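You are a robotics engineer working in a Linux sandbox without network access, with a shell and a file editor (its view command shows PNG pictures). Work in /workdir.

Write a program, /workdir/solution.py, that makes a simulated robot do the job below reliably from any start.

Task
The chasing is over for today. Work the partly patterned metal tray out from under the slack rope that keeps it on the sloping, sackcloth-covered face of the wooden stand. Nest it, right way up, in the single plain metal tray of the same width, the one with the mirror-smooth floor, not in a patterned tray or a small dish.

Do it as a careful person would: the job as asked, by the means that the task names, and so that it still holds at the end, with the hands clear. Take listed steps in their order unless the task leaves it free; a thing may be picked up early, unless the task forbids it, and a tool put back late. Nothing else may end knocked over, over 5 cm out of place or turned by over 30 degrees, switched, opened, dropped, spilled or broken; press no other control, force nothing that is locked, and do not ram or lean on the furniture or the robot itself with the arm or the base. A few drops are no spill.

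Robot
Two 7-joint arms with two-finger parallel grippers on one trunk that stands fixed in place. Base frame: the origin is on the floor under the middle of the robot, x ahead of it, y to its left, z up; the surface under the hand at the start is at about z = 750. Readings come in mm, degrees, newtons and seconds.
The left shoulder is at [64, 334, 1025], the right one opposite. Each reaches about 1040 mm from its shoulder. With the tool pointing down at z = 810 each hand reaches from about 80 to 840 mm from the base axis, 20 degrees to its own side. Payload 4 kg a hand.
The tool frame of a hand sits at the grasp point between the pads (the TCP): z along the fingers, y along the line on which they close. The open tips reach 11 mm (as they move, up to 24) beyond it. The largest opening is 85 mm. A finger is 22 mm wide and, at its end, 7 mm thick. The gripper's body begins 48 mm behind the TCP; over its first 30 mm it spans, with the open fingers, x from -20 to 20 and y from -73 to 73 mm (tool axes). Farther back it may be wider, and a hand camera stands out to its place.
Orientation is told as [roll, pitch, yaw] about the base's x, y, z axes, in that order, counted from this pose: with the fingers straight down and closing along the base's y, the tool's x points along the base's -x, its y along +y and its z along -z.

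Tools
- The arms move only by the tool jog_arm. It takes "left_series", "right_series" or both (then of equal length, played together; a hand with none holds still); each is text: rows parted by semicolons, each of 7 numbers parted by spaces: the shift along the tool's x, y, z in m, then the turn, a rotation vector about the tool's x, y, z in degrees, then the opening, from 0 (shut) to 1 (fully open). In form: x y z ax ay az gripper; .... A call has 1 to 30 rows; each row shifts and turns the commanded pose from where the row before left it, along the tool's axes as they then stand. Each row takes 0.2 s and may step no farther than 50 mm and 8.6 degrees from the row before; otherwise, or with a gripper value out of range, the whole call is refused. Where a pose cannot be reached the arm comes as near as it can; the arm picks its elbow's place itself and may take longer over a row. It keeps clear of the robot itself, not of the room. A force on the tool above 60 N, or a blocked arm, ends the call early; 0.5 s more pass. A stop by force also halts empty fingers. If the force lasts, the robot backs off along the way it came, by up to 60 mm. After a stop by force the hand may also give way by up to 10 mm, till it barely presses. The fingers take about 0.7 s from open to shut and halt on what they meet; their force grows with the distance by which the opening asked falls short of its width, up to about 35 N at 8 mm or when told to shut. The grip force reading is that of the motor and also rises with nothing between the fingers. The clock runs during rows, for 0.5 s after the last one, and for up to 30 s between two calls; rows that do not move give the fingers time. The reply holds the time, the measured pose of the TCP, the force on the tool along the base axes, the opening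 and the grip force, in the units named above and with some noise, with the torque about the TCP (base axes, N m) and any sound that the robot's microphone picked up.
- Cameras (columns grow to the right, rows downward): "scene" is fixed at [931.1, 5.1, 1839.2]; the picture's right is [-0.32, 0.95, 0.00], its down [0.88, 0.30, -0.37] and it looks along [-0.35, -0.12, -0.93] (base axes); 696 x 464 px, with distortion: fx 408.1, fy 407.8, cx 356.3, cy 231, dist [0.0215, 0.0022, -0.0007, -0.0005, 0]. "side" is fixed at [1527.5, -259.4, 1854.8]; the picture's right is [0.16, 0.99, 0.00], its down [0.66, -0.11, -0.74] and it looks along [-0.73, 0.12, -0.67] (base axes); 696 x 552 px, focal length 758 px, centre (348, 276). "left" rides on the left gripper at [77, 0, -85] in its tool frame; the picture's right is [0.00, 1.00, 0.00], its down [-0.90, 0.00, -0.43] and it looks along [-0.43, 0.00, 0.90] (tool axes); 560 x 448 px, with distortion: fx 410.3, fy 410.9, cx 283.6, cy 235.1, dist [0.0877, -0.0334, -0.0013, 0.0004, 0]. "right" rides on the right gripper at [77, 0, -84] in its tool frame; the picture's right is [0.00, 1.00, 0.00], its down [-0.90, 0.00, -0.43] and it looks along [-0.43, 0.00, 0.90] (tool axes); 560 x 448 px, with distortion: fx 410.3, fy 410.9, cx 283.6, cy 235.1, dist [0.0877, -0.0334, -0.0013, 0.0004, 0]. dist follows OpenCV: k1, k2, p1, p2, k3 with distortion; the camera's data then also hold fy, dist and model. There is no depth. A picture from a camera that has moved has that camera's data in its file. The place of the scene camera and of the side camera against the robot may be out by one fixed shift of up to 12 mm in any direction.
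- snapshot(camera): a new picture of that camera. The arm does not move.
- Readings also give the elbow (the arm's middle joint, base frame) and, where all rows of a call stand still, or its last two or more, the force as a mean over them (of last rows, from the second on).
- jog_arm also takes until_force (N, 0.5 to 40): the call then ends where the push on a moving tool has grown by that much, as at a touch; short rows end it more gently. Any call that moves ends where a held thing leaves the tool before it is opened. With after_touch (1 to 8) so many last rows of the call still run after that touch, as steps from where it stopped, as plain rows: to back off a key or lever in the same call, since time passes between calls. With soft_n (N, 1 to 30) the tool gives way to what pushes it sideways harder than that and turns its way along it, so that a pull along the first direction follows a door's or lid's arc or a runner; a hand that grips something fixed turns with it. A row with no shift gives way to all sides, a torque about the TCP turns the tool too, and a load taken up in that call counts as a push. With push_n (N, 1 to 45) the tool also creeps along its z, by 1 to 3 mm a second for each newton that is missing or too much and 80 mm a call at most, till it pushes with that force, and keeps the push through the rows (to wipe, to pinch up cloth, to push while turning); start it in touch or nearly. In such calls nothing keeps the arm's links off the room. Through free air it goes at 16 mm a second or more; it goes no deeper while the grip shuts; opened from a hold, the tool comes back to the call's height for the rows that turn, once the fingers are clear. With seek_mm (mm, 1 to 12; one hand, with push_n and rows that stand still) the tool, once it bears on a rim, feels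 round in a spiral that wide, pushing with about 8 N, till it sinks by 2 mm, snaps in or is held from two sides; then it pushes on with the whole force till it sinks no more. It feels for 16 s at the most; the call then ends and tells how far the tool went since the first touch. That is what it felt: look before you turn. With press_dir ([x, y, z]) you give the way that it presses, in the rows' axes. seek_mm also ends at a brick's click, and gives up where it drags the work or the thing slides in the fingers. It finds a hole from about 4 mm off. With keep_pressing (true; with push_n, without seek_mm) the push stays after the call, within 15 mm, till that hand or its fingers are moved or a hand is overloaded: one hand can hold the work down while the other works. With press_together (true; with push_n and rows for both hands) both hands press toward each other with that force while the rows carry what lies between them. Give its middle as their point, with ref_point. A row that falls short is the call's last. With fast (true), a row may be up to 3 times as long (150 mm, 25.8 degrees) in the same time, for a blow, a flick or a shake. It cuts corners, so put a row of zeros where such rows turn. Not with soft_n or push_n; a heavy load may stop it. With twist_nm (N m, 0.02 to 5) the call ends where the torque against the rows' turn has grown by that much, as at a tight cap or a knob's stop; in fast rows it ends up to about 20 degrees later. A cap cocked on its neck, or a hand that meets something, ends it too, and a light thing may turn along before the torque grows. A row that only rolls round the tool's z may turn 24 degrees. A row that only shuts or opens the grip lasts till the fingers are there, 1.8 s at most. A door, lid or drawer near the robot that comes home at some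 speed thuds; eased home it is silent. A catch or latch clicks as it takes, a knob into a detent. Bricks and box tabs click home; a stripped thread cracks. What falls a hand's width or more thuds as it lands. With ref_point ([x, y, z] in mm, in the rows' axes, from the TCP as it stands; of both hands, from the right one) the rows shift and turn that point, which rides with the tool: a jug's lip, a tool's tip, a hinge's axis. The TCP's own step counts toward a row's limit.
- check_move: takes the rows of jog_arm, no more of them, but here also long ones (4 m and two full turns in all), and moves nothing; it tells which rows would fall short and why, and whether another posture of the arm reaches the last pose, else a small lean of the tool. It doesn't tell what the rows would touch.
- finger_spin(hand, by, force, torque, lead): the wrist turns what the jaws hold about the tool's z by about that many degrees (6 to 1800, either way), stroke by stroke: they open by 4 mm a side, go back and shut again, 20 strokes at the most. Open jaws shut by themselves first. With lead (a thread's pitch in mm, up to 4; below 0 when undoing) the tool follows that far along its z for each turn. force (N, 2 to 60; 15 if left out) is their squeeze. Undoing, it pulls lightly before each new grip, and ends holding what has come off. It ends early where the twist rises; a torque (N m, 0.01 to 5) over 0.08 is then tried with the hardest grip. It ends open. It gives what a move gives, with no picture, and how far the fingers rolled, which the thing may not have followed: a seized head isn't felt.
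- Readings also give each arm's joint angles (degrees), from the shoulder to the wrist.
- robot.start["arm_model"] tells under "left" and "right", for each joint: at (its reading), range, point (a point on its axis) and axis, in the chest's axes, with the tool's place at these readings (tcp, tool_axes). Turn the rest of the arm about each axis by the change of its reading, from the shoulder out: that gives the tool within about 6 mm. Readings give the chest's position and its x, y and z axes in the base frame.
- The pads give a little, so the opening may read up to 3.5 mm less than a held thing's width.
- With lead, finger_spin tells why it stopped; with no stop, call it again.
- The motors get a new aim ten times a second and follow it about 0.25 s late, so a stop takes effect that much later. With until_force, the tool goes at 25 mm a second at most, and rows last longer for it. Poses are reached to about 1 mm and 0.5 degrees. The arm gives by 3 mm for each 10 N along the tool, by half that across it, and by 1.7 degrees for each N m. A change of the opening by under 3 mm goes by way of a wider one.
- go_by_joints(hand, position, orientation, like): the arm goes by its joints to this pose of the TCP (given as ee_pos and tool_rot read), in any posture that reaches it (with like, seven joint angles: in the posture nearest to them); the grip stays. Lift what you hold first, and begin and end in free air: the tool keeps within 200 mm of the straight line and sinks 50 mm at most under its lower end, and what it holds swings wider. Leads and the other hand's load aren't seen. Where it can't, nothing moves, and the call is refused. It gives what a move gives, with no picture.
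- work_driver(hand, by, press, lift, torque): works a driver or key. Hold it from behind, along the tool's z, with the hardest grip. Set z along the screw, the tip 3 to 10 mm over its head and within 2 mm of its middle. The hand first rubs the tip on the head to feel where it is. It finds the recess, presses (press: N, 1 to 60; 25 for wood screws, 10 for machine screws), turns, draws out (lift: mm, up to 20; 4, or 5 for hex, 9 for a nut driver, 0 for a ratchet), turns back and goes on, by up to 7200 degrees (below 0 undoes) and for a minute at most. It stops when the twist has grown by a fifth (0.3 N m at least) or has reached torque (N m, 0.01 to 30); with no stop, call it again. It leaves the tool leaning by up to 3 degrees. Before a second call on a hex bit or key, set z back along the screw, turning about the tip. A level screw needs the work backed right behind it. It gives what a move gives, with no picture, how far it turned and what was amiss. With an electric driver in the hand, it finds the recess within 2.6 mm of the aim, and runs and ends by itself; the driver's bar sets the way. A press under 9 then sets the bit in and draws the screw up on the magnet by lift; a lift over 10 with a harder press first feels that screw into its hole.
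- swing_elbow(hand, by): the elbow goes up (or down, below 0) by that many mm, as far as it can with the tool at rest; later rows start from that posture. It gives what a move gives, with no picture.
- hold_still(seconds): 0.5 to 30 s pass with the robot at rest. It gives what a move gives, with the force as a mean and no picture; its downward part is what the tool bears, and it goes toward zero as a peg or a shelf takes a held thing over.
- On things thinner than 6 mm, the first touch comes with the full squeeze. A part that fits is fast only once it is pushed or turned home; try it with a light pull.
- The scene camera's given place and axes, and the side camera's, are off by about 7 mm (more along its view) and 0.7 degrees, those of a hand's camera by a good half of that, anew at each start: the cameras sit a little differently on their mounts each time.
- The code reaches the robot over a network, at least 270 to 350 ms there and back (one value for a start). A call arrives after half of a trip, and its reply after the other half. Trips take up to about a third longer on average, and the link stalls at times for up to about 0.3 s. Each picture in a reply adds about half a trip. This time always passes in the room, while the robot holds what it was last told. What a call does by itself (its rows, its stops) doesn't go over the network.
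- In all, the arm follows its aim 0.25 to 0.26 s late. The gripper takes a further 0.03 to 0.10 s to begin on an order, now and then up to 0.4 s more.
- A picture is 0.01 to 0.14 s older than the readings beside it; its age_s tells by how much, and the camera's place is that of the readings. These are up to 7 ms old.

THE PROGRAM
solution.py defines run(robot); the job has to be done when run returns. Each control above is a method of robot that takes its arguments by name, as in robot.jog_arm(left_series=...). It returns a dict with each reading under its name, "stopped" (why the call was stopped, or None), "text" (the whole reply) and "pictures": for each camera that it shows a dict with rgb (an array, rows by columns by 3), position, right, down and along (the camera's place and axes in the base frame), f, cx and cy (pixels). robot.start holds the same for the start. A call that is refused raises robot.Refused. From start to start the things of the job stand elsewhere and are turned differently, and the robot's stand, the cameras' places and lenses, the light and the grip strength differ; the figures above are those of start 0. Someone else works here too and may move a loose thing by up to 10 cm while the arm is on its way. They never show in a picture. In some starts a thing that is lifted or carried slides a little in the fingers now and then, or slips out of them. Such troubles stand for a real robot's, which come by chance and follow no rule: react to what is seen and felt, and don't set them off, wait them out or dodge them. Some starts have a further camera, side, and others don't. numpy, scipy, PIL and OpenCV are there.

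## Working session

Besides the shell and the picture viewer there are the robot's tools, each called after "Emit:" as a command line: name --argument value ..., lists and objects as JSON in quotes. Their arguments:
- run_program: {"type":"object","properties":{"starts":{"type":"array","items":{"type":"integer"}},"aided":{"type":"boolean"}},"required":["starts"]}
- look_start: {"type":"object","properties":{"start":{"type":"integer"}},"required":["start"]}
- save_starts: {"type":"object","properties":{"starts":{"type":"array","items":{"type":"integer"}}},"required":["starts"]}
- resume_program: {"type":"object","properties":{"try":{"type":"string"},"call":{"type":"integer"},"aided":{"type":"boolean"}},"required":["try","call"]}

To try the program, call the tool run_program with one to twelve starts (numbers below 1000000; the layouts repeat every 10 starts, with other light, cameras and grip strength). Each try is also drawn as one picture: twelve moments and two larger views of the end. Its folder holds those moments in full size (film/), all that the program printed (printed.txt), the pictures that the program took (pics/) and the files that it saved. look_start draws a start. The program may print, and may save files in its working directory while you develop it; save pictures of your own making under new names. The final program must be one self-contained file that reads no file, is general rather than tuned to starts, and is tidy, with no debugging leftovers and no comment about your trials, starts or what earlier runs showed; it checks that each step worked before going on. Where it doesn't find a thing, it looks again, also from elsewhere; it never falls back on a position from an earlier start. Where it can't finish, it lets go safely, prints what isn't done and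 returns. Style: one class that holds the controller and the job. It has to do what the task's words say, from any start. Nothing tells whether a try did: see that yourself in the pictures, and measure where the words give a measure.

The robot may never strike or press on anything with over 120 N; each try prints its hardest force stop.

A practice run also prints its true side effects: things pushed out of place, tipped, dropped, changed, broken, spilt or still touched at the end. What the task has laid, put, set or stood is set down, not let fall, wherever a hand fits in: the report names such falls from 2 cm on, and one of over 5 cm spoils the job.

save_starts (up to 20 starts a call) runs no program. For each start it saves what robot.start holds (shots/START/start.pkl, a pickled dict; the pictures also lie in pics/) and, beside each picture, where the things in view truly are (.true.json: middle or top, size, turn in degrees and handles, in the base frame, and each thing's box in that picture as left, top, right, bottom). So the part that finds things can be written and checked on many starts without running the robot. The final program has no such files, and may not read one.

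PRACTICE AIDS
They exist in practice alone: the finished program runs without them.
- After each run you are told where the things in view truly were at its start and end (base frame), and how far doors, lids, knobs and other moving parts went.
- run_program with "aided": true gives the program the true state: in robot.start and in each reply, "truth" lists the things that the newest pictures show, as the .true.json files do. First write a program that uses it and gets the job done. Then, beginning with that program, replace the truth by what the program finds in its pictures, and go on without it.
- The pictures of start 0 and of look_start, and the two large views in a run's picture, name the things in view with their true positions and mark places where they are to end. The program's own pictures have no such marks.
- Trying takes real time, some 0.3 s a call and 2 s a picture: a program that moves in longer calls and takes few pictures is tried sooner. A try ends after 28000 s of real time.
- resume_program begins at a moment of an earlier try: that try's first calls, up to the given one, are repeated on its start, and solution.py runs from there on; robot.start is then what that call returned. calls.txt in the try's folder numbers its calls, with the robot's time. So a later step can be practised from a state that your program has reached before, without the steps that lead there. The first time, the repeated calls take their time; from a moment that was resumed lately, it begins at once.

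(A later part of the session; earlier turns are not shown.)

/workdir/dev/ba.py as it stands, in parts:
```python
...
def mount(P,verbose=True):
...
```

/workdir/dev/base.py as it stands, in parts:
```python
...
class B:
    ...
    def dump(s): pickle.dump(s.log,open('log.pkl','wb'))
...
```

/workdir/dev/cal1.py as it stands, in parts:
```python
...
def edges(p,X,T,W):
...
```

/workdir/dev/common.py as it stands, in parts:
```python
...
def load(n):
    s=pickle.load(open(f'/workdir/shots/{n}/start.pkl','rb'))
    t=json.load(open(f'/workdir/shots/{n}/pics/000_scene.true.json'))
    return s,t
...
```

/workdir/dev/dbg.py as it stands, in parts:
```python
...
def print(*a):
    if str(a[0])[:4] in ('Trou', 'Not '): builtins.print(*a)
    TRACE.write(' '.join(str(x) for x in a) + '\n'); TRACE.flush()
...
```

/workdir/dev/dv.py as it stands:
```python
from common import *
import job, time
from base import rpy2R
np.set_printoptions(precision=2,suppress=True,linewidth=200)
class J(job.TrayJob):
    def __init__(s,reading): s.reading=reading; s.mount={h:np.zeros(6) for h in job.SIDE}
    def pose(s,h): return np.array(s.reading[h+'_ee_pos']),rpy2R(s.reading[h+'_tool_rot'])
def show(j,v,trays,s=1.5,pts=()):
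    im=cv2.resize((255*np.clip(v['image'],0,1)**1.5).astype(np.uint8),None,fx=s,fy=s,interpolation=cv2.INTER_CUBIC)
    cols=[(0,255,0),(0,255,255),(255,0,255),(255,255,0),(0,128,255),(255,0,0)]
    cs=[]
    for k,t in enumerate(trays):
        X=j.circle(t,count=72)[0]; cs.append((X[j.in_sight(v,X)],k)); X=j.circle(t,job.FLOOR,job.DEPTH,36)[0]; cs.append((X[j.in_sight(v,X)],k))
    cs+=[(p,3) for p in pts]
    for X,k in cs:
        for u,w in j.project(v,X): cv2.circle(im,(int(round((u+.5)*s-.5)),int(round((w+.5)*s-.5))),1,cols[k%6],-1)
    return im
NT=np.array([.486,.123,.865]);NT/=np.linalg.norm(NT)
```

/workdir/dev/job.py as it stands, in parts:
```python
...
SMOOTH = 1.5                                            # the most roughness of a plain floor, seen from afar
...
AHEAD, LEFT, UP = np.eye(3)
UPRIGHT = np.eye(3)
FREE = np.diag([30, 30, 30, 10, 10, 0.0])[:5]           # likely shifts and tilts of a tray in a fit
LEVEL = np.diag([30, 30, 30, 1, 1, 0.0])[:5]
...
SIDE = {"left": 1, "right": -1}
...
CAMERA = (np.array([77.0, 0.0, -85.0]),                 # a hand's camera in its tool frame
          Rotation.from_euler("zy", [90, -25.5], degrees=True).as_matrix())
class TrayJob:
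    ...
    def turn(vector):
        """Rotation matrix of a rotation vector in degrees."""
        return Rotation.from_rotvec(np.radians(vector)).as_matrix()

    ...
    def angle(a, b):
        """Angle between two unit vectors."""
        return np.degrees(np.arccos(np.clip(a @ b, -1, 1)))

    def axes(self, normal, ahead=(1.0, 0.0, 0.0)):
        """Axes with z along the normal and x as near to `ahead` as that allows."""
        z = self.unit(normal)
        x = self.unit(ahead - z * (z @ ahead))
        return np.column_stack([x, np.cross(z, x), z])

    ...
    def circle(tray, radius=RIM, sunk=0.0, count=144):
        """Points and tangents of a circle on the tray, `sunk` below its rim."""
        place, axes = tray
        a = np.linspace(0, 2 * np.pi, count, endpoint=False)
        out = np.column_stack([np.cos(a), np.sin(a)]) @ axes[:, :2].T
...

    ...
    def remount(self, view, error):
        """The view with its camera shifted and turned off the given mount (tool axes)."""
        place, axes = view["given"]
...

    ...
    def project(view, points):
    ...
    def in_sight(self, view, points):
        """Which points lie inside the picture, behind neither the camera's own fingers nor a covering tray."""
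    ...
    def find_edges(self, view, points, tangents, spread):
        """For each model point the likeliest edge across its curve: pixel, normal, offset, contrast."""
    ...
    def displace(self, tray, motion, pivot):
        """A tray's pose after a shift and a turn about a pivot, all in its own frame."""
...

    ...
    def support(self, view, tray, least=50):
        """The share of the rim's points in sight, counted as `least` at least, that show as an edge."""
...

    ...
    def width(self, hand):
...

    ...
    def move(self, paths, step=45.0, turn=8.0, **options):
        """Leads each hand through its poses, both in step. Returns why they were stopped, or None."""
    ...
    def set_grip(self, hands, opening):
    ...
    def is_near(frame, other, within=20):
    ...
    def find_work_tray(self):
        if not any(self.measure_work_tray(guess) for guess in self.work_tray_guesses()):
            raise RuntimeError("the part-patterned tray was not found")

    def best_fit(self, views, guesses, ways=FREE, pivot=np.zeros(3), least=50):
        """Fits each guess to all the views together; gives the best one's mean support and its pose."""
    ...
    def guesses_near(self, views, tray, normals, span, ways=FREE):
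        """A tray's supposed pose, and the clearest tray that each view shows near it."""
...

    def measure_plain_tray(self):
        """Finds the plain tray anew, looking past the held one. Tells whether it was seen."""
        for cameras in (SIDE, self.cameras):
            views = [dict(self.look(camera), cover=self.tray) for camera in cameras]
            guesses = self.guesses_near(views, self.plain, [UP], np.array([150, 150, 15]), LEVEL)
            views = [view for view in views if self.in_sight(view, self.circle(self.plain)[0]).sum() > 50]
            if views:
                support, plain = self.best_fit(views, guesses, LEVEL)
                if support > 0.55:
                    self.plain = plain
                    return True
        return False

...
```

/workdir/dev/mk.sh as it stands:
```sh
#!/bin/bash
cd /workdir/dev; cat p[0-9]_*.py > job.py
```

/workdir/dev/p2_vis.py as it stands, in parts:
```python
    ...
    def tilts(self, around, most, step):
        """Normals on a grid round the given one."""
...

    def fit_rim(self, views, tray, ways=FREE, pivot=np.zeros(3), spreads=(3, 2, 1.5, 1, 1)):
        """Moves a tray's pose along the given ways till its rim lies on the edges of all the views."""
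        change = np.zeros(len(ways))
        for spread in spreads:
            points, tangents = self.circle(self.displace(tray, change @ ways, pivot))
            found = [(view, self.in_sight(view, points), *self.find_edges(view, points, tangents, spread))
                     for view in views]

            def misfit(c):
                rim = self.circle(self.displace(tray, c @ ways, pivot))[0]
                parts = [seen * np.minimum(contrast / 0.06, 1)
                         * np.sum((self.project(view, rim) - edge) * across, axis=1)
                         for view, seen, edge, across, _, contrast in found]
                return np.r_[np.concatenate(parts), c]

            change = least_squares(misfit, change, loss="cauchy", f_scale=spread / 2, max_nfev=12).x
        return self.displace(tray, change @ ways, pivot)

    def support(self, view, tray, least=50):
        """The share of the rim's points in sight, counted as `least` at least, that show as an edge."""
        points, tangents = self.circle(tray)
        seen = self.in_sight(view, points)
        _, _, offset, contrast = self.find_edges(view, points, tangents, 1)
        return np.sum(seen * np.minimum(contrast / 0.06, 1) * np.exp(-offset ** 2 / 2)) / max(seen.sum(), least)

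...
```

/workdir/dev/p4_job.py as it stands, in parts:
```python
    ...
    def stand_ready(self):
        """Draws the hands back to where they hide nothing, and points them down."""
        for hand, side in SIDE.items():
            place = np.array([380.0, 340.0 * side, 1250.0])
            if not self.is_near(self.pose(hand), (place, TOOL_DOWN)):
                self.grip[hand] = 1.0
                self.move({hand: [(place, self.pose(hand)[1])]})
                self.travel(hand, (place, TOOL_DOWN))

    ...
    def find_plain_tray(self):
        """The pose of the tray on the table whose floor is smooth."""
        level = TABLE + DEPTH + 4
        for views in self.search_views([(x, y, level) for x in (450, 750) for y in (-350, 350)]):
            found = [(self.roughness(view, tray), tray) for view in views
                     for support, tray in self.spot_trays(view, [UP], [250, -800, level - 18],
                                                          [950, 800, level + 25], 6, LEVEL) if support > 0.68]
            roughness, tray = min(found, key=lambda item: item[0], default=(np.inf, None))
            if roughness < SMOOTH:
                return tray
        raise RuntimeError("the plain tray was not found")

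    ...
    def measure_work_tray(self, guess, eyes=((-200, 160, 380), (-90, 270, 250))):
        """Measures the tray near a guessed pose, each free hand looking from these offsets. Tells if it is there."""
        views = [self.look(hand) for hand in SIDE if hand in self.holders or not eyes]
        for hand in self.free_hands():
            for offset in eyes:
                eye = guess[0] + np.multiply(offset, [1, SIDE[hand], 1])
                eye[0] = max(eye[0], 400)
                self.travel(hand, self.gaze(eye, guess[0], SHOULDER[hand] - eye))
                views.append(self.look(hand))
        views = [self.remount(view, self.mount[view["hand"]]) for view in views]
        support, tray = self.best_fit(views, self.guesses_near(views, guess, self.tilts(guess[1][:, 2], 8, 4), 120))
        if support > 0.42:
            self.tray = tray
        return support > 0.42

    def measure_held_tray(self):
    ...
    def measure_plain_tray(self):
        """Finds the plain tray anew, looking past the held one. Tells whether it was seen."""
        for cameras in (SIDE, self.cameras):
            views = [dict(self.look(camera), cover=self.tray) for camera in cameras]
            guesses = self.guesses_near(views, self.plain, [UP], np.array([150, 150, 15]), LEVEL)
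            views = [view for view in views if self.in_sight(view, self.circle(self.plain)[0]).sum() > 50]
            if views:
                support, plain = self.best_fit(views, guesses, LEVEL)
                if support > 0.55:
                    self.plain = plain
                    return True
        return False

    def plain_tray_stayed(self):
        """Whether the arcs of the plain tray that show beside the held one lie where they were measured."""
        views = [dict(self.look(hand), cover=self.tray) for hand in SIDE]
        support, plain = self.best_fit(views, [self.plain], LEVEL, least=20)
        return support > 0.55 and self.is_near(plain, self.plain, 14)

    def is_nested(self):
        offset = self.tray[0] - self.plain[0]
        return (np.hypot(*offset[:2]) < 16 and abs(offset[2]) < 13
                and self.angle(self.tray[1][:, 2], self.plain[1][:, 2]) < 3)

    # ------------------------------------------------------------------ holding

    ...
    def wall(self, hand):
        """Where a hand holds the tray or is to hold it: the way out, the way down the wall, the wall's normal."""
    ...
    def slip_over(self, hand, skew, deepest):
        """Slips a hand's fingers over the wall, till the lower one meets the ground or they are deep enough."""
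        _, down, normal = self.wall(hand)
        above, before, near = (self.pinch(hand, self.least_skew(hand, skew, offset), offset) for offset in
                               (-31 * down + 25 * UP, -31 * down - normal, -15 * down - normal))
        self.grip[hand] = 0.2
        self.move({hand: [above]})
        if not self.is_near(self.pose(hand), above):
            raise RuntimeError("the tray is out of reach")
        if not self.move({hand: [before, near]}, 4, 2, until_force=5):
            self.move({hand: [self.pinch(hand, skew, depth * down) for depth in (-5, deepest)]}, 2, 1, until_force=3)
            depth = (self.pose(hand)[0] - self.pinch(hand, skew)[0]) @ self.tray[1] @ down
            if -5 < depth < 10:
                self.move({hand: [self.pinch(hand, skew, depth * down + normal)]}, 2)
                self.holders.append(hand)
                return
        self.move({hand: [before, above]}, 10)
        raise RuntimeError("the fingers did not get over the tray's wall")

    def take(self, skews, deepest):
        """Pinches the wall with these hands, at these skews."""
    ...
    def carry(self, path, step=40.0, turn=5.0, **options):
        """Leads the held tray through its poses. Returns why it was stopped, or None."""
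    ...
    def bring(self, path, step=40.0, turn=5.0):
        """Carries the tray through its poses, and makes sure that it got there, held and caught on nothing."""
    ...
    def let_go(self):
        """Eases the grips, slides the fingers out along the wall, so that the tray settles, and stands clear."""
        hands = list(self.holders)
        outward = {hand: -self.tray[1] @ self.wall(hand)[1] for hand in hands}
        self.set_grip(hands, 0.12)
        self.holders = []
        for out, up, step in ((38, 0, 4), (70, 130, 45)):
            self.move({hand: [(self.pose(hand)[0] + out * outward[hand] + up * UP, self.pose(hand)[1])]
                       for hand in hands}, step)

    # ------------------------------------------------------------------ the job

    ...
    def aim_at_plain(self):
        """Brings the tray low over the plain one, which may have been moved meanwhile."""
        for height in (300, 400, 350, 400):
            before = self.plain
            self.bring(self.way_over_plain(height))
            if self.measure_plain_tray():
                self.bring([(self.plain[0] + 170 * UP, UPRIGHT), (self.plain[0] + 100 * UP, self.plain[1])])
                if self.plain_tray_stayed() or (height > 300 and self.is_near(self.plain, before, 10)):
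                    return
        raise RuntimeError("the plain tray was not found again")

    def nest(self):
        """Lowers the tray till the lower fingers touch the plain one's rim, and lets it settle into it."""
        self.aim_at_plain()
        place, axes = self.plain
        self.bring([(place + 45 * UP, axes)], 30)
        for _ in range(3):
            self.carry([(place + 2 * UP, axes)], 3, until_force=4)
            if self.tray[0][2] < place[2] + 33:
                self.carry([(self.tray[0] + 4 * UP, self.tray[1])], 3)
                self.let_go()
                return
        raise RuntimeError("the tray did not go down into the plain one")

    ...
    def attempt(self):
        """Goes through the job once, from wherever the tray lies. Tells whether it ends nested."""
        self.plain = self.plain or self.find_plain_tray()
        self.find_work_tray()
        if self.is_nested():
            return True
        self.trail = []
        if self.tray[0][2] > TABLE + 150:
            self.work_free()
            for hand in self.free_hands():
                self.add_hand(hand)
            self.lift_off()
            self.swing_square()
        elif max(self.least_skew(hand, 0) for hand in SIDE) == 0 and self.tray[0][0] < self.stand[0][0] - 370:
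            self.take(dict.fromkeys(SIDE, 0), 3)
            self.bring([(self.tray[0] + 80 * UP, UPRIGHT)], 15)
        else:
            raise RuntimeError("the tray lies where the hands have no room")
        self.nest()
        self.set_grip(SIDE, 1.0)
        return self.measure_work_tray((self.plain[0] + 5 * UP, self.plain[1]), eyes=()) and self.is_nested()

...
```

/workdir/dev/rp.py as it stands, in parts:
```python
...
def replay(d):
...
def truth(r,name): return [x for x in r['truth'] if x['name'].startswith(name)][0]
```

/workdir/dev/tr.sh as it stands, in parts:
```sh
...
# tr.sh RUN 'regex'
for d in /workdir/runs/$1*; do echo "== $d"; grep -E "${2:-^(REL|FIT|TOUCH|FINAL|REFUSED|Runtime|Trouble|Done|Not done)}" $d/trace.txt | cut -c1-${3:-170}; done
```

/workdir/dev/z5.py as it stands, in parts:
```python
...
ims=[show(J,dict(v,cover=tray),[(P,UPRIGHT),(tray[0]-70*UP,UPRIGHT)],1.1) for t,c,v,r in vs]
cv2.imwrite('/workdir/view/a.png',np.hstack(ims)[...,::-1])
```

```bash
cd /workdir/dev; cp sol_v1.py ../solution.py; for s in 207 206 205 209; do echo "== $s"; grep -E "^(REL (work|plain|held|take)|FIT|Trouble|Done)" ../runs/018_start$s/trace.txt | sed -E 's/FIT (measure_)?/fit /; s/REL //; s/ +/ /g; s/ w[0-9].*//' | cut -c1-120 | head -24; done
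```

```text
== 207
fit work_tray 0.62 [ 846.3 -12.9 1033.2] [27.7 6.6]
work_tr t36 [-1.6 -1.4 -2.3] tilt 30/30
take t66 [ 0.6 -1.2 -2.2] tilt 30/30
fit held_tray 0.62 [ 537.1 -145.8 1208.3] [-0.7 0.3]
held_tr t78 [-0.3 -1.1 -0.3] tilt 0/1
fit plain_tray 0.89 [ 436.6 -275.7 785.2] [-0.1 0.2]
plain_t t87 [-4.5 1.9 2.7] tilt 2/0 plain [-5.6 -0.3 -2.2]
fit plain_tray_stayed 0.75 [ 436.4 -276. 789.6] [-4.3 0.1]
fit work_tray 0.80 [ 434.3 -271.7 789.4] [-1.1 -0.1]
work_tr t111 [-3.6 -0.4 -1.3] tilt 2/1
Done: the tray is nested in the plain one.
== 206
fit work_tray 0.54 [ 892.7 38.4 1027.9] [29. 6.5]
work_tr t38 [-0.6 -3.3 3.9] tilt 30/31
Trouble: the fingers did not get over the tray's wall.
fit work_tray 0.54 [ 892.9 38.7 1027.6] [29. 6.4]
work_tr t124 [-0.5 -3.5 3.1] tilt 30/31
take t152 [-0.1 -3.7 4.5] tilt 30/31
fit held_tray 0.52 [ 587.2 -71.8 1205.9] [-1.7 -0.5]
held_tr t165 [-1.9 -2.9 5.4] tilt 1/0
fit plain_tray 0.75 [ 442.8 -183.2 778.6] [-0.5 -0.7]
plain_t t175 [ 0.3 -0.7 -1. ] tilt 1/0 plain [ 1.2 -1.8 3.4]
fit plain_tray_stayed 0.62 [ 441.8 -183.8 782.1] [-0.9 -1.1]
fit work_tray 0.77 [ 441.7 -179.7 784.9] [-1.4 -0.1]
work_tr t199 [ 3. -3.3 2. ] tilt 1/1
Done: the tray is nested in the plain one.
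== 205
fit work_tray 0.76 [ 846.6 -114.5 1032.2] [27.8 6.9]
work_tr t37 [-2.4 0.2 -1.4] tilt 30/30
take t66 [-1.1 0.1 0.4] tilt 30/30
fit held_tray 0.76 [ 537.1 -173.6 1207. ] [-0.2 -0.2]
held_tr t79 [-1.1 -1.4 1. ] tilt 1/0
fit plain_tray 0.76 [ 377. -247. 780.9] [-1.4 -1.4]
plain_t t89 [ 4.3 -1.7 3. ] tilt 2/0 plain [-2. 2. 1.1]
fit plain_tray_stayed 0.74 [ 377.5 -246.6 784.3] [-1.6 0.9]
fit work_tray 0.74 [ 379.7 -245.6 786.5] [-0.7 -0.2]
work_tr t114 [-3.9 -1.5 0.6] tilt 1/1
Done: the tray is nested in the plain one.
== 209
fit work_tray 0.69 [ 846.9 -15.1 1032.1] [28.1 7.1]
work_tr t37 [-2.7 0.9 -1.4] tilt 30/30
take t66 [-1.3 -0.3 0.3] tilt 30/30
fit held_tray 0.67 [ 537.7 -127. 1209.6] [0.3 0.3]
held_tr t78 [-1.6 -0.9 0.4] tilt 1/0
fit plain_tray 0.68 [ 376.6 -243.2 780.7] [-1.2 -1.1]
plain_t t88 [3.8 0.8 3.6] tilt 1/0 plain [-2.6 3.2 0.3]
fit plain_tray_stayed 0.52 [ 379.8 -242.2 782.2] [-0.9 -1.3]
fit plain_tray 0.72 [ 374.4 -246.4 779.9] [-3.1 -2.6]
plain_t t97 [ 4. -0.3 3.9] tilt 2/0 plain [-0.4 6.4 1.1]
fit plain_tray_stayed 0.28 [ 376.1 -244.2 776.9] [-5.7 -1.7]
fit work_tray 0.67 [ 378.4 -241.8 786.4] [-0.3 0.1]
work_tr t121 [-3.5 -0.2 0.6] tilt 1/0
Trouble: the tray does not lie nested.
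fit work_tray 0.63 [ 375. -242.6 787.5] [-0.9 0. ]
work_tr t181 [-0.2 0.6 -0.5] tilt 1/1
take t212 [-0.2 0.6 1.5] tilt 1/1
fit plain_tray 0.15 [ 368.6 -248.6 782.5] [-3. -2.6]
fit plain_tray 0.18 [ 380.2 -344.1 794.3] [-0.3 0.5]
plain_t t218 [-0.7 0.4 1.4] tilt 0/0 plain [ -0.4 0.4 296.1]
fit plain_tray 0.14 [ 362.6 -210.4 784.9] [-0. 0.1]
fit plain_tray 0.18 [ 401.4 -327.9 782.9] [ 1.3 -0.1]
plain_t t227 [-0.4 0.3 1.2] tilt 1/0 plain [ -0.4 -0.6 395.1]
fit plain_tray 0.15 [ 385. -335.9 749. ] [0.1 0. ]
```

```bash
cd /workdir/dev; grep -E "^#[0-9]+ (slip_over|let_go|set_grip|put_down|stand_ready)|Trouble" ../runs/018_start206/trace.txt | sed -E 's/\[-?[0-9]+, -?[0-9]+, -?[0-9]+, -?[0-9]+, [-0-9, ]+\]//' | cut -c1-150 | head -34; cat > z6.py <<'E'
from rp import *
from dv import NT
J,V,L=replay('/workdir/runs/'+sys.argv[1])
print(J.mount)
vs=[v for v in V if 'measure_work' in v[0] and v[1] in SIDE][:4]
W=np.array(truth(vs[0][3],'part')['centre']); T=(W+14*NT,J.axes(NT))
views=[J.remount(v[2],J.mount[v[1]]) for v in vs]
sup,F=J.best_fit(views,[T]); print(sup,T[1].T@(T[0]-F[0]),[round(J.support(v,F),2) for v in views],[round(J.support(v,T),2) for v in views])
ims=[show(J,v,[F],1.25) for v in views]
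cv2.imwrite('/workdir/view/a.png',np.vstack([np.hstack(ims[:2]),np.hstack(ims[2:])])[...,::-1])
E
python3 z6.py 018_start206
```

```text
#1 stand_ready jo l t3 [380, 340, 1251] [0, 0, 0] [0.3, 0.0, -0.8] M0.05 85.2 0.0   
#2 stand_ready jo r t5 [380, -341, 1249] [0, 0, 0] [-0.4, 0.6, 0.1] M0.03 85.0 0.0   
#19 slip_over jo l t46 [906, 204, 1049] [46, 7, -140] [-0.1, 1.0, 0.2] M0.04 16.7 0.1   
#20 slip_over jo l t50 [890, 187, 1016] [46, 3, -144] [0.5, -0.3, 0.6] M0.02 16.7 0.0   
#21 slip_over jo l t53 [885, 174, 1012] [47, 2, -145] [1.0, -0.2, 1.6] M0.01 16.4 0.1  stopped in row 11 (left hand): the force on the tool changed by
#22 slip_over jo l t54 [885, 174, 1012] [46, 2, -145] [0.5, 0.4, 2.0] M0.02 16.4 0.0   
#23 slip_over jo r t57 [905, -112, 1088] [-37, 25, 136] [0.2, -1.1, 0.0] M0.02 17.1 0.0   
#24 slip_over jo r t60 [889, -106, 1057] [-36, 19, 140] [-0.8, -0.7, 0.7] M0.04 17.1 0.1   
#25 slip_over jo r t63 [885, -100, 1051] [-35, 18, 141] [1.4, 0.9, 0.2] M0.05 17.1 0.0  stopped in row 9 (right hand): the force on the tool changed b
#26 slip_over jo r t65 [905, -112, 1087] [-37, 24, 136] [-0.1, 0.7, 0.1] M0.07 17.1 0.0   
#27 set_grip jo l t67 [885, 174, 1012] [46, 2, -145] [-0.06, 0.08, 0.1] M0.06 10.4 0.1   
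#28 let_go jo l t71 [897, 207, 1030] [46, 2, -144] [0.5, 0.4, 0.1] M0.03 10.4 0.0   
#29 let_go jo l t72 [897, 207, 1030] [46, 2, -144] [0.8, -0.1, -0.3] M0.03 10.4 0.0   left hand out of reach, approached as far as the arm can: row 1 
Trouble: the fingers did not get over the tray's wall.
#30 stand_ready jo l t77 [378, 339, 1250] [46, 2, -144] [0.5, 0.3, 0.0] M0.05 85.3 0.1   
#32 stand_ready jo r t90 [380, -341, 1248] [-37, 25, 136] [1.1, 0.1, 0.0] M0.04 85.3 0.0   
#46 slip_over jo l t131 [907, 204, 1047] [47, 8, -139] [0.6, -0.2, -0.5] M0.02 17.2 0.0   
#47 slip_over jo l t134 [890, 187, 1019] [46, 3, -144] [-0.5, 0.3, 0.3] M0.02 17.2 0.1   
#48 slip_over jo l t137 [886, 176, 1013] [46, 2, -144] [0.9, -0.1, 0.8] M0.03 17.2 0.0  stopped in row 11 (left hand): the force on the tool changed b
#49 slip_over jo l t139 [886, 176, 1013] [46, 2, -144] [1.2, 1.7, 2.3] M0.02 17.2 0.1   
#50 slip_over jo r t142 [906, -113, 1087] [-37, 25, 136] [-0.3, -1.0, 0.3] M0.04 16.6 0.1   
#51 slip_over jo r t146 [888, -106, 1055] [-36, 19, 140] [-0.1, 0.1, -0.2] M0.06 16.6 0.0   
#52 slip_over jo r t148 [885, -98, 1050] [-35, 18, 142] [1.1, 1.3, 2.2] M0.03 16.6 0.1  stopped in row 9 (right hand): the force on the tool changed b
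#53 slip_over jo r t150 [885, -99, 1050] [-35, 18, 141] [0.3, 0.2, 2.0] M0.04 16.0 0.0   
#54 set_grip jo l t152 [886, 175, 1014] [47, 2, -145] [0.42, -1.58, 1.72] M0.43 4.0 23.6   
#54 set_grip jo r t152 [885, -99, 1049] [-35, 18, 141] [-0.76, 0.02, 0.74] M0.29 3.5 23.3   
#71 set_grip jo l t191 [440, -42, 806] [48, 0, -179] [0.47, 1.2, 0.12] M0.02 9.9 0.0   
#71 set_grip jo r t191 [442, -319, 802] [-48, 1, 178] [-0.09, -1.97, -2.41] M0.02 10.5 1.2   
#72 let_go jo l t194 [440, -15, 832] [48, 0, -179] [-0.2, 0.8, 0.5] M0.03 9.9 0.1   
#72 let_go jo r t194 [441, -347, 829] [-48, 1, 178] [-0.2, 0.0, -0.1] M0.05 10.4 0.1   
#73 let_go jo l t196 [438, 38, 1008] [48, 0, -179] [0.3, -0.6, 0.9] M0.01 9.9 0.1   
#73 let_go jo r t196 [442, -400, 1004] [-48, 1, 178] [0.4, 0.1, 0.5] M0.02 10.4 0.1   
#74 set_grip jo l t199 [438, 38, 1008] [48, 0, -179] [-0.19, -0.26, -0.15] M0.01 85.1 0.1   
#74 set_grip jo r t199 [442, -400, 1004] [-48, 1, 178] [-0.12, 0.07, -0.15] M0.05 84.7 0.0   
{'left': array([-1.4,  2.2,  1.1,  0.1, -0.3,  0.6]), 'right': array([ 1.7,  2.2,  3.3, -0.3, -0.1, -0. ])}
0.5021059308588522 [-1.  -3.   2.3] [np.float64(0.48), np.float64(0.47), np.float64(0.52), np.float64(0.55)] [np.float64(0.31), np.float64(0.32), np.float64(0.63), np.float64(0.64)]
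```

View /workdir/view/a.png

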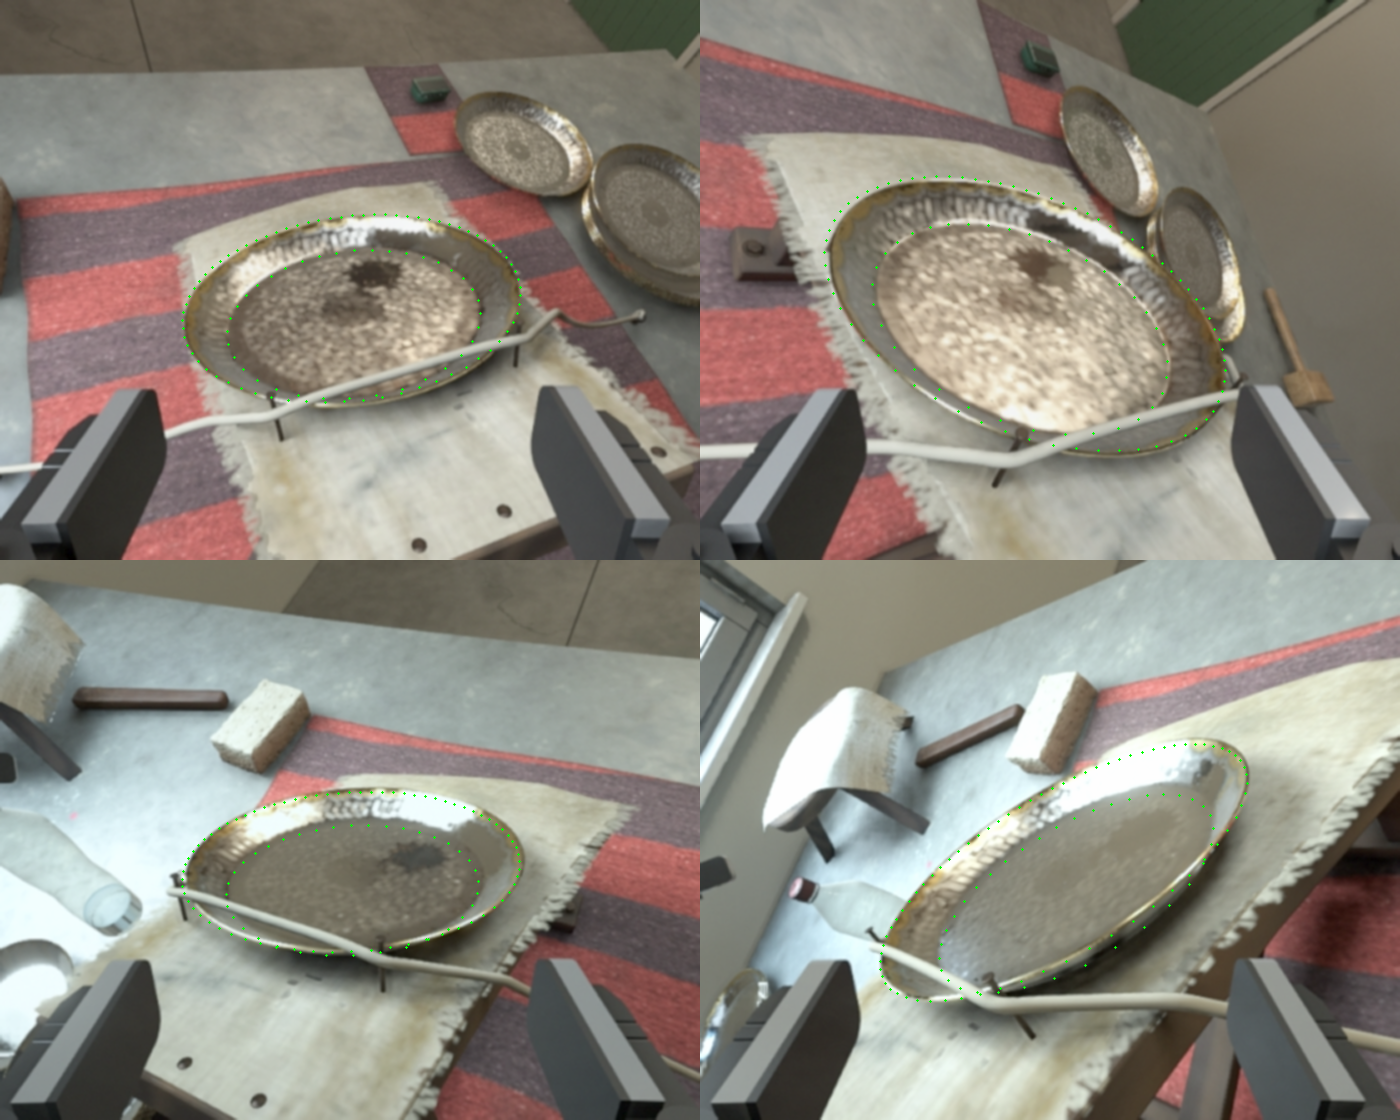

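```bash
cd /workdir/dev; ./mk.sh; grep -E "^REL take" ../runs/018_start209/trace.txt | cut -c1-130; cat > z7.py <<'E'
from rp import *
import os
D=[]
for d in sorted(glob.glob('/workdir/runs/01[568]_*')):
    J,V,L=replay(d)
    V=[v for v in V if v[1] in SIDE]
    def grab(key): return [v for v in V if key in v[0]][:2]
    hi,lo=grab('measure_plain'),grab('stayed')
    if not hi: continue
    P=np.array(truth(hi[0][3],'plain')['centre'])+14*UP
    def cov(vs): 
        W=truth(vs[0][3],'part')['centre']; return [dict(v[2],cover=(np.array(W)+14*UP,UPRIGHT)) for v in vs]
    D.append((os.path.basename(d),P,cov(hi),cov(lo) if lo else None))
pickle.dump(D,open('plain.pkl','wb'))
E
python3 z7.py; cat > z8.py <<'E'
from rp import *
D=pickle.load(open('plain.pkl','rb')); J=TrayJob.__new__(TrayJob)
rng=np.random.default_rng(0)
for t in (1,.3,.1):
    W=np.diag([30,30,30,t,t,0.])[:5]; R=[]; Q=[]
    for n,P,hi,lo in D:
        g=(P+rng.normal(0,5,3),UPRIGHT)
        s,F=J.best_fit(hi,J.guesses_near(hi,g,[UP],np.array([150,150,15]),W),W)
        R.append([s,*(F[0]-P),J.angle(F[1][:,2],UP)])
        if lo:
            s2,G=J.best_fit(lo,[F],W,least=20)
            each=[J.best_fit([v],[F],np.diag([10,10,3,t,t,0.])[:5],least=20) for v in lo]
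            off=[max(J.best_fit([v],[(F[0]+o,F[1])],np.diag([10,10,3,t,t,0.])[:5],least=20)[0] for v in lo[k:k+1]) for o in ([40,0,0],[0,40,0]) for k in (0,1)]
            Q.append([s2,np.linalg.norm(G[0]-F[0]),*[e[0] for e in each],*[np.linalg.norm(e[1][0]-F[0]) for e in each],*off])
    R=np.array(R); np.set_printoptions(precision=2)
    print(t,'sup min/mean',R[:,0].min().round(2),R[:,0].mean().round(2),'rms',np.sqrt((R[:,1:]**2).mean(0)),'max',abs(R[:,1:]).max(0))
    print(np.array(Q))
E
python3 z8.py
```

```text
REL take    t66 [-1.3 -0.3  0.3] tilt 30/30 w3.6 g38 F[0 2 0] M0.25 w3.5 g38 F[ 0 -2  0] M0.35 
REL take    t212 [-0.2  0.6  1.5] tilt 1/1 w7.0 g41 F[ 1  7 -4] M0.34 w7.4 g41 F[-1 -8 -4] M0.42 
REL take    t370 [-1.7 -1.   1.8] tilt 0/1 w7.0 g41 F[ 0  6 -4] M0.32 w6.8 g41 F[-1 -6 -4] M0.35 
1 sup min/mean 0.65 0.8 rms [3.19 2.1  2.44 1.8 ] max [6.68 5.08 5.07 3.21]
[[ 0.67  2.83  0.73  0.91  7.79  7.53  0.26  0.35  0.01  0.1 ]
 [ 0.88  1.52  0.91  0.97  3.38  2.11  0.14  0.16  0.    0.16]
 [ 0.81  2.97  0.76  0.93  7.51  2.65  0.15  0.27  0.01  0.16]
 [ 0.68  3.91  0.72  0.61  2.11 12.2   0.19  0.18  0.    0.12]
 [ 0.74  3.51  0.74  0.83  1.11  2.41  0.18  0.26  0.02  0.16]
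 [ 0.62  3.3   0.64  0.82  5.12  1.18  0.15  0.24  0.01  0.11]
 [ 0.76  4.51  0.77  0.9   7.73  4.7   0.15  0.27  0.01  0.13]
 [ 0.51  3.51  0.85  0.34  4.5   4.05  0.15  0.27  0.01  0.15]]
0.3 sup min/mean 0.65 0.8 rms [3.26 2.12 2.44 1.8 ] max [6.7  5.02 5.09 3.24]
[[ 0.67  2.83  0.67  0.88 18.43 16.52  0.2   0.18  0.01  0.1 ]
 [ 0.88  1.67  0.92  0.72  3.34  9.62  0.14  0.21  0.    0.19]
 [ 0.82  2.93  0.68  0.92  3.29  3.97  0.16  0.26  0.    0.17]
 [ 0.46  3.66  0.75  0.67  4.38 21.82  0.19  0.16  0.    0.12]
 [ 0.73  3.47  0.75  0.94  2.29  5.02  0.17  0.19  0.02  0.16]
 [ 0.62  3.84  0.64  0.59  4.89  7.1   0.14  0.23  0.    0.13]
 [ 0.76  4.58  0.76  0.88 10.92 13.6   0.14  0.21  0.01  0.13]
 [ 0.51  3.33  0.78  0.25  4.52  4.78  0.16  0.27  0.01  0.11]]
0.1 sup min/mean 0.66 0.8 rms [3.29 2.14 2.45 1.63] max [6.76 4.94 5.08 3.  ]
[[ 0.67  2.9   0.7   0.88 19.63 17.4   0.25  0.21  0.01  0.09]
 [ 0.84  1.76  0.91  0.92  3.6   3.17  0.13  0.13  0.    0.1 ]
 [ 0.7   6.77  0.69  0.92  3.3   4.12  0.15  0.26  0.01  0.17]
 [ 0.78  2.25  0.96  0.87  0.98  7.37  0.12  0.17  0.01  0.1 ]
 [ 0.5   5.96  0.75  0.56  2.7  19.21  0.16  0.2   0.02  0.17]
 [ 0.59  4.72  0.64  0.81  8.18  1.69  0.1   0.21  0.01  0.17]
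 [ 0.6   5.29  0.77  0.88 11.44 13.82  0.17  0.2   0.01  0.13]
 [ 0.66  6.71  0.75  0.25  1.44  4.23  0.15  0.21  0.01  0.15]]
```

```bash
cd /workdir/dev; cat > z9.py <<'E'
from rp import *
from dv import NT
import os
D=[]
for d in sorted(glob.glob('/workdir/runs/01[4568]_*')):
    n=os.path.basename(d)
    if n in ('014_start4','015_start4','015_start104','015_start114'): continue
    J,V,L=replay(d)
    V=[v for v in V if v[1] in SIDE]
    w=[v for v in V if 'measure_work' in v[0]][:4]; hi=[v for v in V if 'measure_plain' in v[0]][:2]
    W=np.array(truth(w[0][3],'part')['centre'])+14*NT
    P=np.array(truth(hi[0][3],'plain')['centre'])+14*UP
    cov=(np.array(truth(hi[0][3],'part')['centre'])+14*UP,UPRIGHT)
    h=lambda v: dict(v,image=v['image'].astype(np.float16))
    D.append((n,J.mount,W,[h(v[2]) for v in w],P,[h(dict(v[2],cover=cov)) for v in hi]))
pickle.dump(D,open('ba.pkl','wb')); print(len(D))
E
python3 z9.py; cat > z10.py <<'E'
from rp import *
from dv import NT
D=pickle.load(open('ba.pkl','rb')); J=TrayJob.__new__(TrayJob); np.set_printoptions(precision=2)
def orbit(turn):
    return np.r_[J.turn(turn)@CAMERA[0]-CAMERA[0],turn]
def ba(views,tray,mount,k):
    c=np.zeros(11)
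    def state(c):
        m={h:mount[h]+orbit(c[5+3*i:8+3*i]) for i,h in enumerate(SIDE)}
        return m,[J.remount(v,m[v['hand']]) for v in views],J.displace(tray,c[:5]@FREE,np.zeros(3))
    for spread in (4,3,2,1.5,1,1):
        _,vs,t=state(c); pts,tan=J.circle(t)
        found=[(J.in_sight(v,pts),*J.find_edges(v,pts,tan,spread)) for v in vs]
        def mis(c):
            _,vs,t=state(c); rim=J.circle(t)[0]
            r=np.concatenate([seen*np.minimum(con/.06,1)*np.sum((J.project(v,rim)-e)*a,1) for v,(seen,e,a,_,con) in zip(vs,found)])
            f=spread/2
            return np.r_[np.sign(r)*f*np.sqrt(np.log1p((r/f)**2)),c[:5],k*c[5:]]
        c=least_squares(mis,c,max_nfev=12).x
    return state(c)
for k in (None,12,5,2):
    A=[];B=[]
    for n,mount,W,w,P,hi in D:
        f=lambda vs:[J.remount(dict(v,image=v['image'].astype(np.float32)),mount[v['hand']]) for v in vs]
        w=f(w); hi=f(hi); T=(W+[3,-3,3],J.axes(NT))
        s,F=J.best_fit(w,[T])
        if k:
            mount,w,F=ba(w,F,mount,k); s=np.mean([J.support(v,F) for v in w]); hi=[J.remount(v,mount[v['hand']]) for v in hi]
        A.append([s,*(T[1].T@(F[0]-W)),J.angle(F[1][:,2],NT)])
        s,F=J.best_fit(hi,[(P+[3,-3,3],UPRIGHT),(P-[3,-3,3],UPRIGHT)],LEVEL); B.append([s,*(F[0]-P),J.angle(F[1][:,2],UP)])
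    for nm,R in (('work',np.array(A)),('plain',np.array(B))):
        print(k,nm,'sup %.2f %.2f'%(R[:,0].min(),R[:,0].mean()),'mean',R[:,1:].mean(0),'sd',R[:,1:].std(0),'max',abs(R[:,1:]).max(0))
E
python3 z10.py
```

```text
20
None work sup 0.50 0.67 mean [1.75 0.42 0.22 0.48] sd [1.63 2.13 1.47 0.2 ] max [6.27 4.08 3.66 0.91]
None plain sup 0.66 0.81 mean [ 1.39  0.21 -0.21  1.59] sd [3.   1.94 2.31 0.88] max [6.72 5.11 5.05 3.34]
12 work sup 0.62 0.75 mean [ 1.67  0.18 -0.13  0.34] sd [1.44 1.97 1.06 0.2 ] max [6.07 3.6  2.18 0.86]
12 plain sup 0.68 0.80 mean [ 1.18 -0.72 -0.82  1.72] sd [2.39 1.46 1.36 0.65] max [5.09 3.41 3.27 3.05]
5 work sup 0.72 0.77 mean [ 2.03 -0.06 -0.4   0.32] sd [1.45 1.84 0.75 0.19] max [5.74 3.64 1.86 0.69]
5 plain sup 0.70 0.80 mean [ 0.64 -0.8  -1.37  1.76] sd [1.98 1.31 0.7  0.62] max [4.3  2.96 2.91 3.18]
2 work sup 0.66 0.77 mean [ 2.3  -0.01 -0.37  0.4 ] sd [1.49 1.82 0.89 0.29] max [6.29 3.48 2.   1.36]
2 plain sup 0.63 0.80 mean [ 0.48 -0.95 -1.66  1.97] sd [2.16 1.24 0.97 0.52] max [4.7  3.55 3.89 2.98]
```

```bash
cd /workdir/dev; mkdir -p old5; cp p*.py dbg.py old5/; python3 - <<'E'
s=open('p2_vis.py').read()
old=s[s.index("    def fit_rim("):s.index("    def support(")]
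new='''    def fit_edges(self, model, count, spreads):
        """The unknowns, each likely within 1 of 0, with which a model's tray has its rim on its views' edges."""
        unknowns = np.zeros(count)
        for spread in spreads:
            views, tray = model(unknowns)
            points, tangents = self.circle(tray)
            found = [(self.in_sight(view, points), *self.find_edges(view, points, tangents, spread))
                     for view in views]

            def misfit(values):
                views, tray = model(values)
                rim = self.circle(tray)[0]
                off = np.concatenate([seen * np.minimum(contrast / 0.06, 1)
                                      * np.sum((self.project(view, rim) - edge) * across, axis=1)
                                      for view, (seen, edge, across, _, contrast) in zip(views, found)])
                return np.r_[np.sign(off) * spread / 2 * np.sqrt(np.log1p((2 * off / spread) ** 2)), values]

            unknowns = least_squares(misfit, unknowns, max_nfev=12).x
        return unknowns

    def fit_rim(self, views, tray, ways=FREE, pivot=np.zeros(3), spreads=(3, 2, 1.5, 1, 1)):
        """Moves a tray's pose along the given ways till its rim lies on the edges of all the views."""
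        def model(values):
            return views, self.displace(tray, values @ ways, pivot)

        return model(self.fit_edges(model, len(ways), spreads))[1]

    def align_cameras(self, views, tray):
        """Turns each hand's camera about its pads, which calibrate cannot tell, till the views agree on the tray."""
        def mounts(values):
            return {hand: self.mount[hand] + np.r_[self.turn(turn) @ CAMERA[0] - CAMERA[0], turn]
                    for hand, turn in zip(SIDE, 0.2 * values[5:].reshape(2, 3))}

        def model(values):
            errors = mounts(values)
            return ([self.remount(view, errors[view["hand"]]) for view in views],
                    self.displace(tray, values[:5] @ FREE, np.zeros(3)))

        values = self.fit_edges(model, 11, (4, 3, 2, 1.5, 1, 1))
        views, tray = model(values)
        self.mount = mounts(values)
        return tray

'''
s=s.replace(old,new)
open('p2_vis.py','w').write(s)

s=open('p4_job.py').read()
s=s.replace('''        if support > 0.42:
            self.tray = tray
        return support > 0.42
''','''        if support < 0.42:
            return False
        self.tray = self.align_cameras(views, tray) if len(views) > 3 else tray
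        return True
''')
s=s.replace('''                    self.plain = plain
                    return True''','''                    self.plain = plain[0], UPRIGHT
                    return True''')
s=s.replace('''            if roughness < SMOOTH:
                return tray
''','''            if roughness < SMOOTH:
                return tray[0], UPRIGHT
''')
s=s.replace('''        return support > 0.55 and self.is_near(plain, self.plain, 14)
''','''        return support > 0.4 and np.linalg.norm(plain[0] - self.plain[0]) < 14
''')
old=s[s.index("    def is_nested("):s.index("    # ------------------------------------------------------------------ holding")]
s=s.replace(old,'''    def is_nested(self):
        """Whether the tray lies at the plain one's place, and level, as it does only when it is down in it."""
        return np.linalg.norm(self.tray[0] - self.plain[0]) < 30 and self.angle(self.tray[1][:, 2], UP) < 3.5

''')
s=s.replace("if -5 < depth < 10:","if -10 < depth < 10:")
old=s[s.index("        hands = list(self.holders)"):s.index("    # ------------------------------------------------------------------ the job")]
s=s.replace(old,'''        outward = {hand: -self.tray[1] @ self.wall(hand)[1] for hand in self.holders}
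        far = max(self.tray[0][0] - 600, 0) / 300               # far ahead, the hands must also draw back
        self.set_grip(outward, 0.12)
        self.holders = []
        for out, shift, step in ((38, -20 * far * self.tray[1][:, 0], 4), (70, 130 * (UP - far * AHEAD), 45)):
            self.move({hand: [(self.pose(hand)[0] + out * way + shift, self.pose(hand)[1])]
                       for hand, way in outward.items()}, step)

''')
s=s.replace('''                self.move({hand: [(place, self.pose(hand)[1])]})
''','''                start, axes = self.pose(hand)
                raised = np.r_[0.6 * start[:2] + 0.4 * place[:2], max(start[2], place[2])]
                self.move({hand: [(raised, axes), (place, axes)]})
''')
s=s.replace("(self.plain[0] + 100 * UP, self.plain[1])])","(self.plain[0] + 100 * UP, UPRIGHT)])")
s=s.replace('''        place, axes = self.plain
        self.bring([(place + 45 * UP, axes)], 30)
        for _ in range(3):
            self.carry([(place + 2 * UP, axes)], 3, until_force=4)''','''        place = self.plain[0]
        self.bring([(place + 45 * UP, UPRIGHT)], 30)
        for _ in range(3):
            self.carry([(place + 2 * UP, UPRIGHT)], 3, until_force=4)''')
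s=s.replace("self.measure_work_tray((self.plain[0] + 5 * UP, self.plain[1]), eyes=())","self.measure_work_tray((self.plain[0] + 5 * UP, UPRIGHT), eyes=())")
s=s.replace('''            self.take(dict.fromkeys(SIDE, 0), 3)
''','''            self.take(dict.fromkeys(SIDE, 0), 3)
            if min(self.width(hand) for hand in SIDE) > 5.8:    # two walls in each hand: it is nested
                self.let_go()
                return True
''')
open('p4_job.py','w').write(s)
E
./mk.sh; cat > z11.py <<'E'
from rp import *
from dv import NT
import json
D=pickle.load(open('ba.pkl','rb')); J=TrayJob.__new__(TrayJob); np.set_printoptions(precision=2)
A=[];B=[]; t0=time.time()
for n,mount,W,w,P,hi in D:
    f=lambda vs:[J.remount(dict(v,image=v['image'].astype(np.float32)),J.mount[v['hand']]) for v in vs]
    J.mount=mount; w=f(w); T=(W+[15,-10,10],J.axes(NT+[.05,-.05,0]))
    s,F=J.best_fit(w,J.guesses_near(w,T,J.tilts(T[1][:,2],8,4),120)); F=J.align_cameras(w,F); w=f(w); hi=f(hi)
    A.append([s,*(T[1].T@(F[0]-W)),J.angle(F[1][:,2],NT)])
    s,F=J.best_fit(hi,J.guesses_near(hi,(P+[9,-9,5],UPRIGHT),[UP],np.array([150,150,15]),LEVEL),LEVEL); B.append([s,*(F[0]-P),J.angle(F[1][:,2],UP)])
for nm,R in (('work',np.array(A)),('plain',np.array(B))):
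    print(nm,'sup %.2f %.2f'%(R[:,0].min(),R[:,0].mean()),'mean',R[:,1:].mean(0),'sd',R[:,1:].std(0),'max',abs(R[:,1:]).max(0))
print(time.time()-t0)
E
python3 z11.py; ls ../shots/3 ../shots/3/pics; head -c 500 ../shots/3/pics/000_scene.true.json
```

```text
work sup 0.52 0.67 mean [ 2.02 -0.2  -0.43  0.29] sd [1.26 1.89 1.05 0.18] max [5.65 3.56 2.55 0.75]
plain sup 0.68 0.80 mean [ 1.26 -0.97 -1.55  1.55] sd [1.96 1.32 0.82 0.49] max [4.63 3.13 3.27 2.7 ]
121.8550271987915
../shots/3:
pics
start.pkl

../shots/3/pics:
000_left.json
000_left.png
000_left.true.json
000_right.json
000_right.png
000_right.true.json
000_scene.json
000_scene.png
000_scene.true.json
000_side.json
000_side.png
000_side.true.json
{"time_s": 0.0, "things": [{"name": "part-chased metal tray", "centre": [887.0, -66.0, 1020.0], "size": [291.0, 291.0, 30.0], "yaw": 90.0, "tilt": 30, "foot_top_z": [916.0, 1123.0], "box": [364, 265, 472, 374]}, {"name": "plain metal tray", "centre": [442.0, -178.0, 768.0], "size": [291.0, 291.0, 30.0], "yaw": 154.0, "tilt": 1, "foot_top_z": [748.0, 788.0], "box": [275, 155, 363, 241]}]}
```

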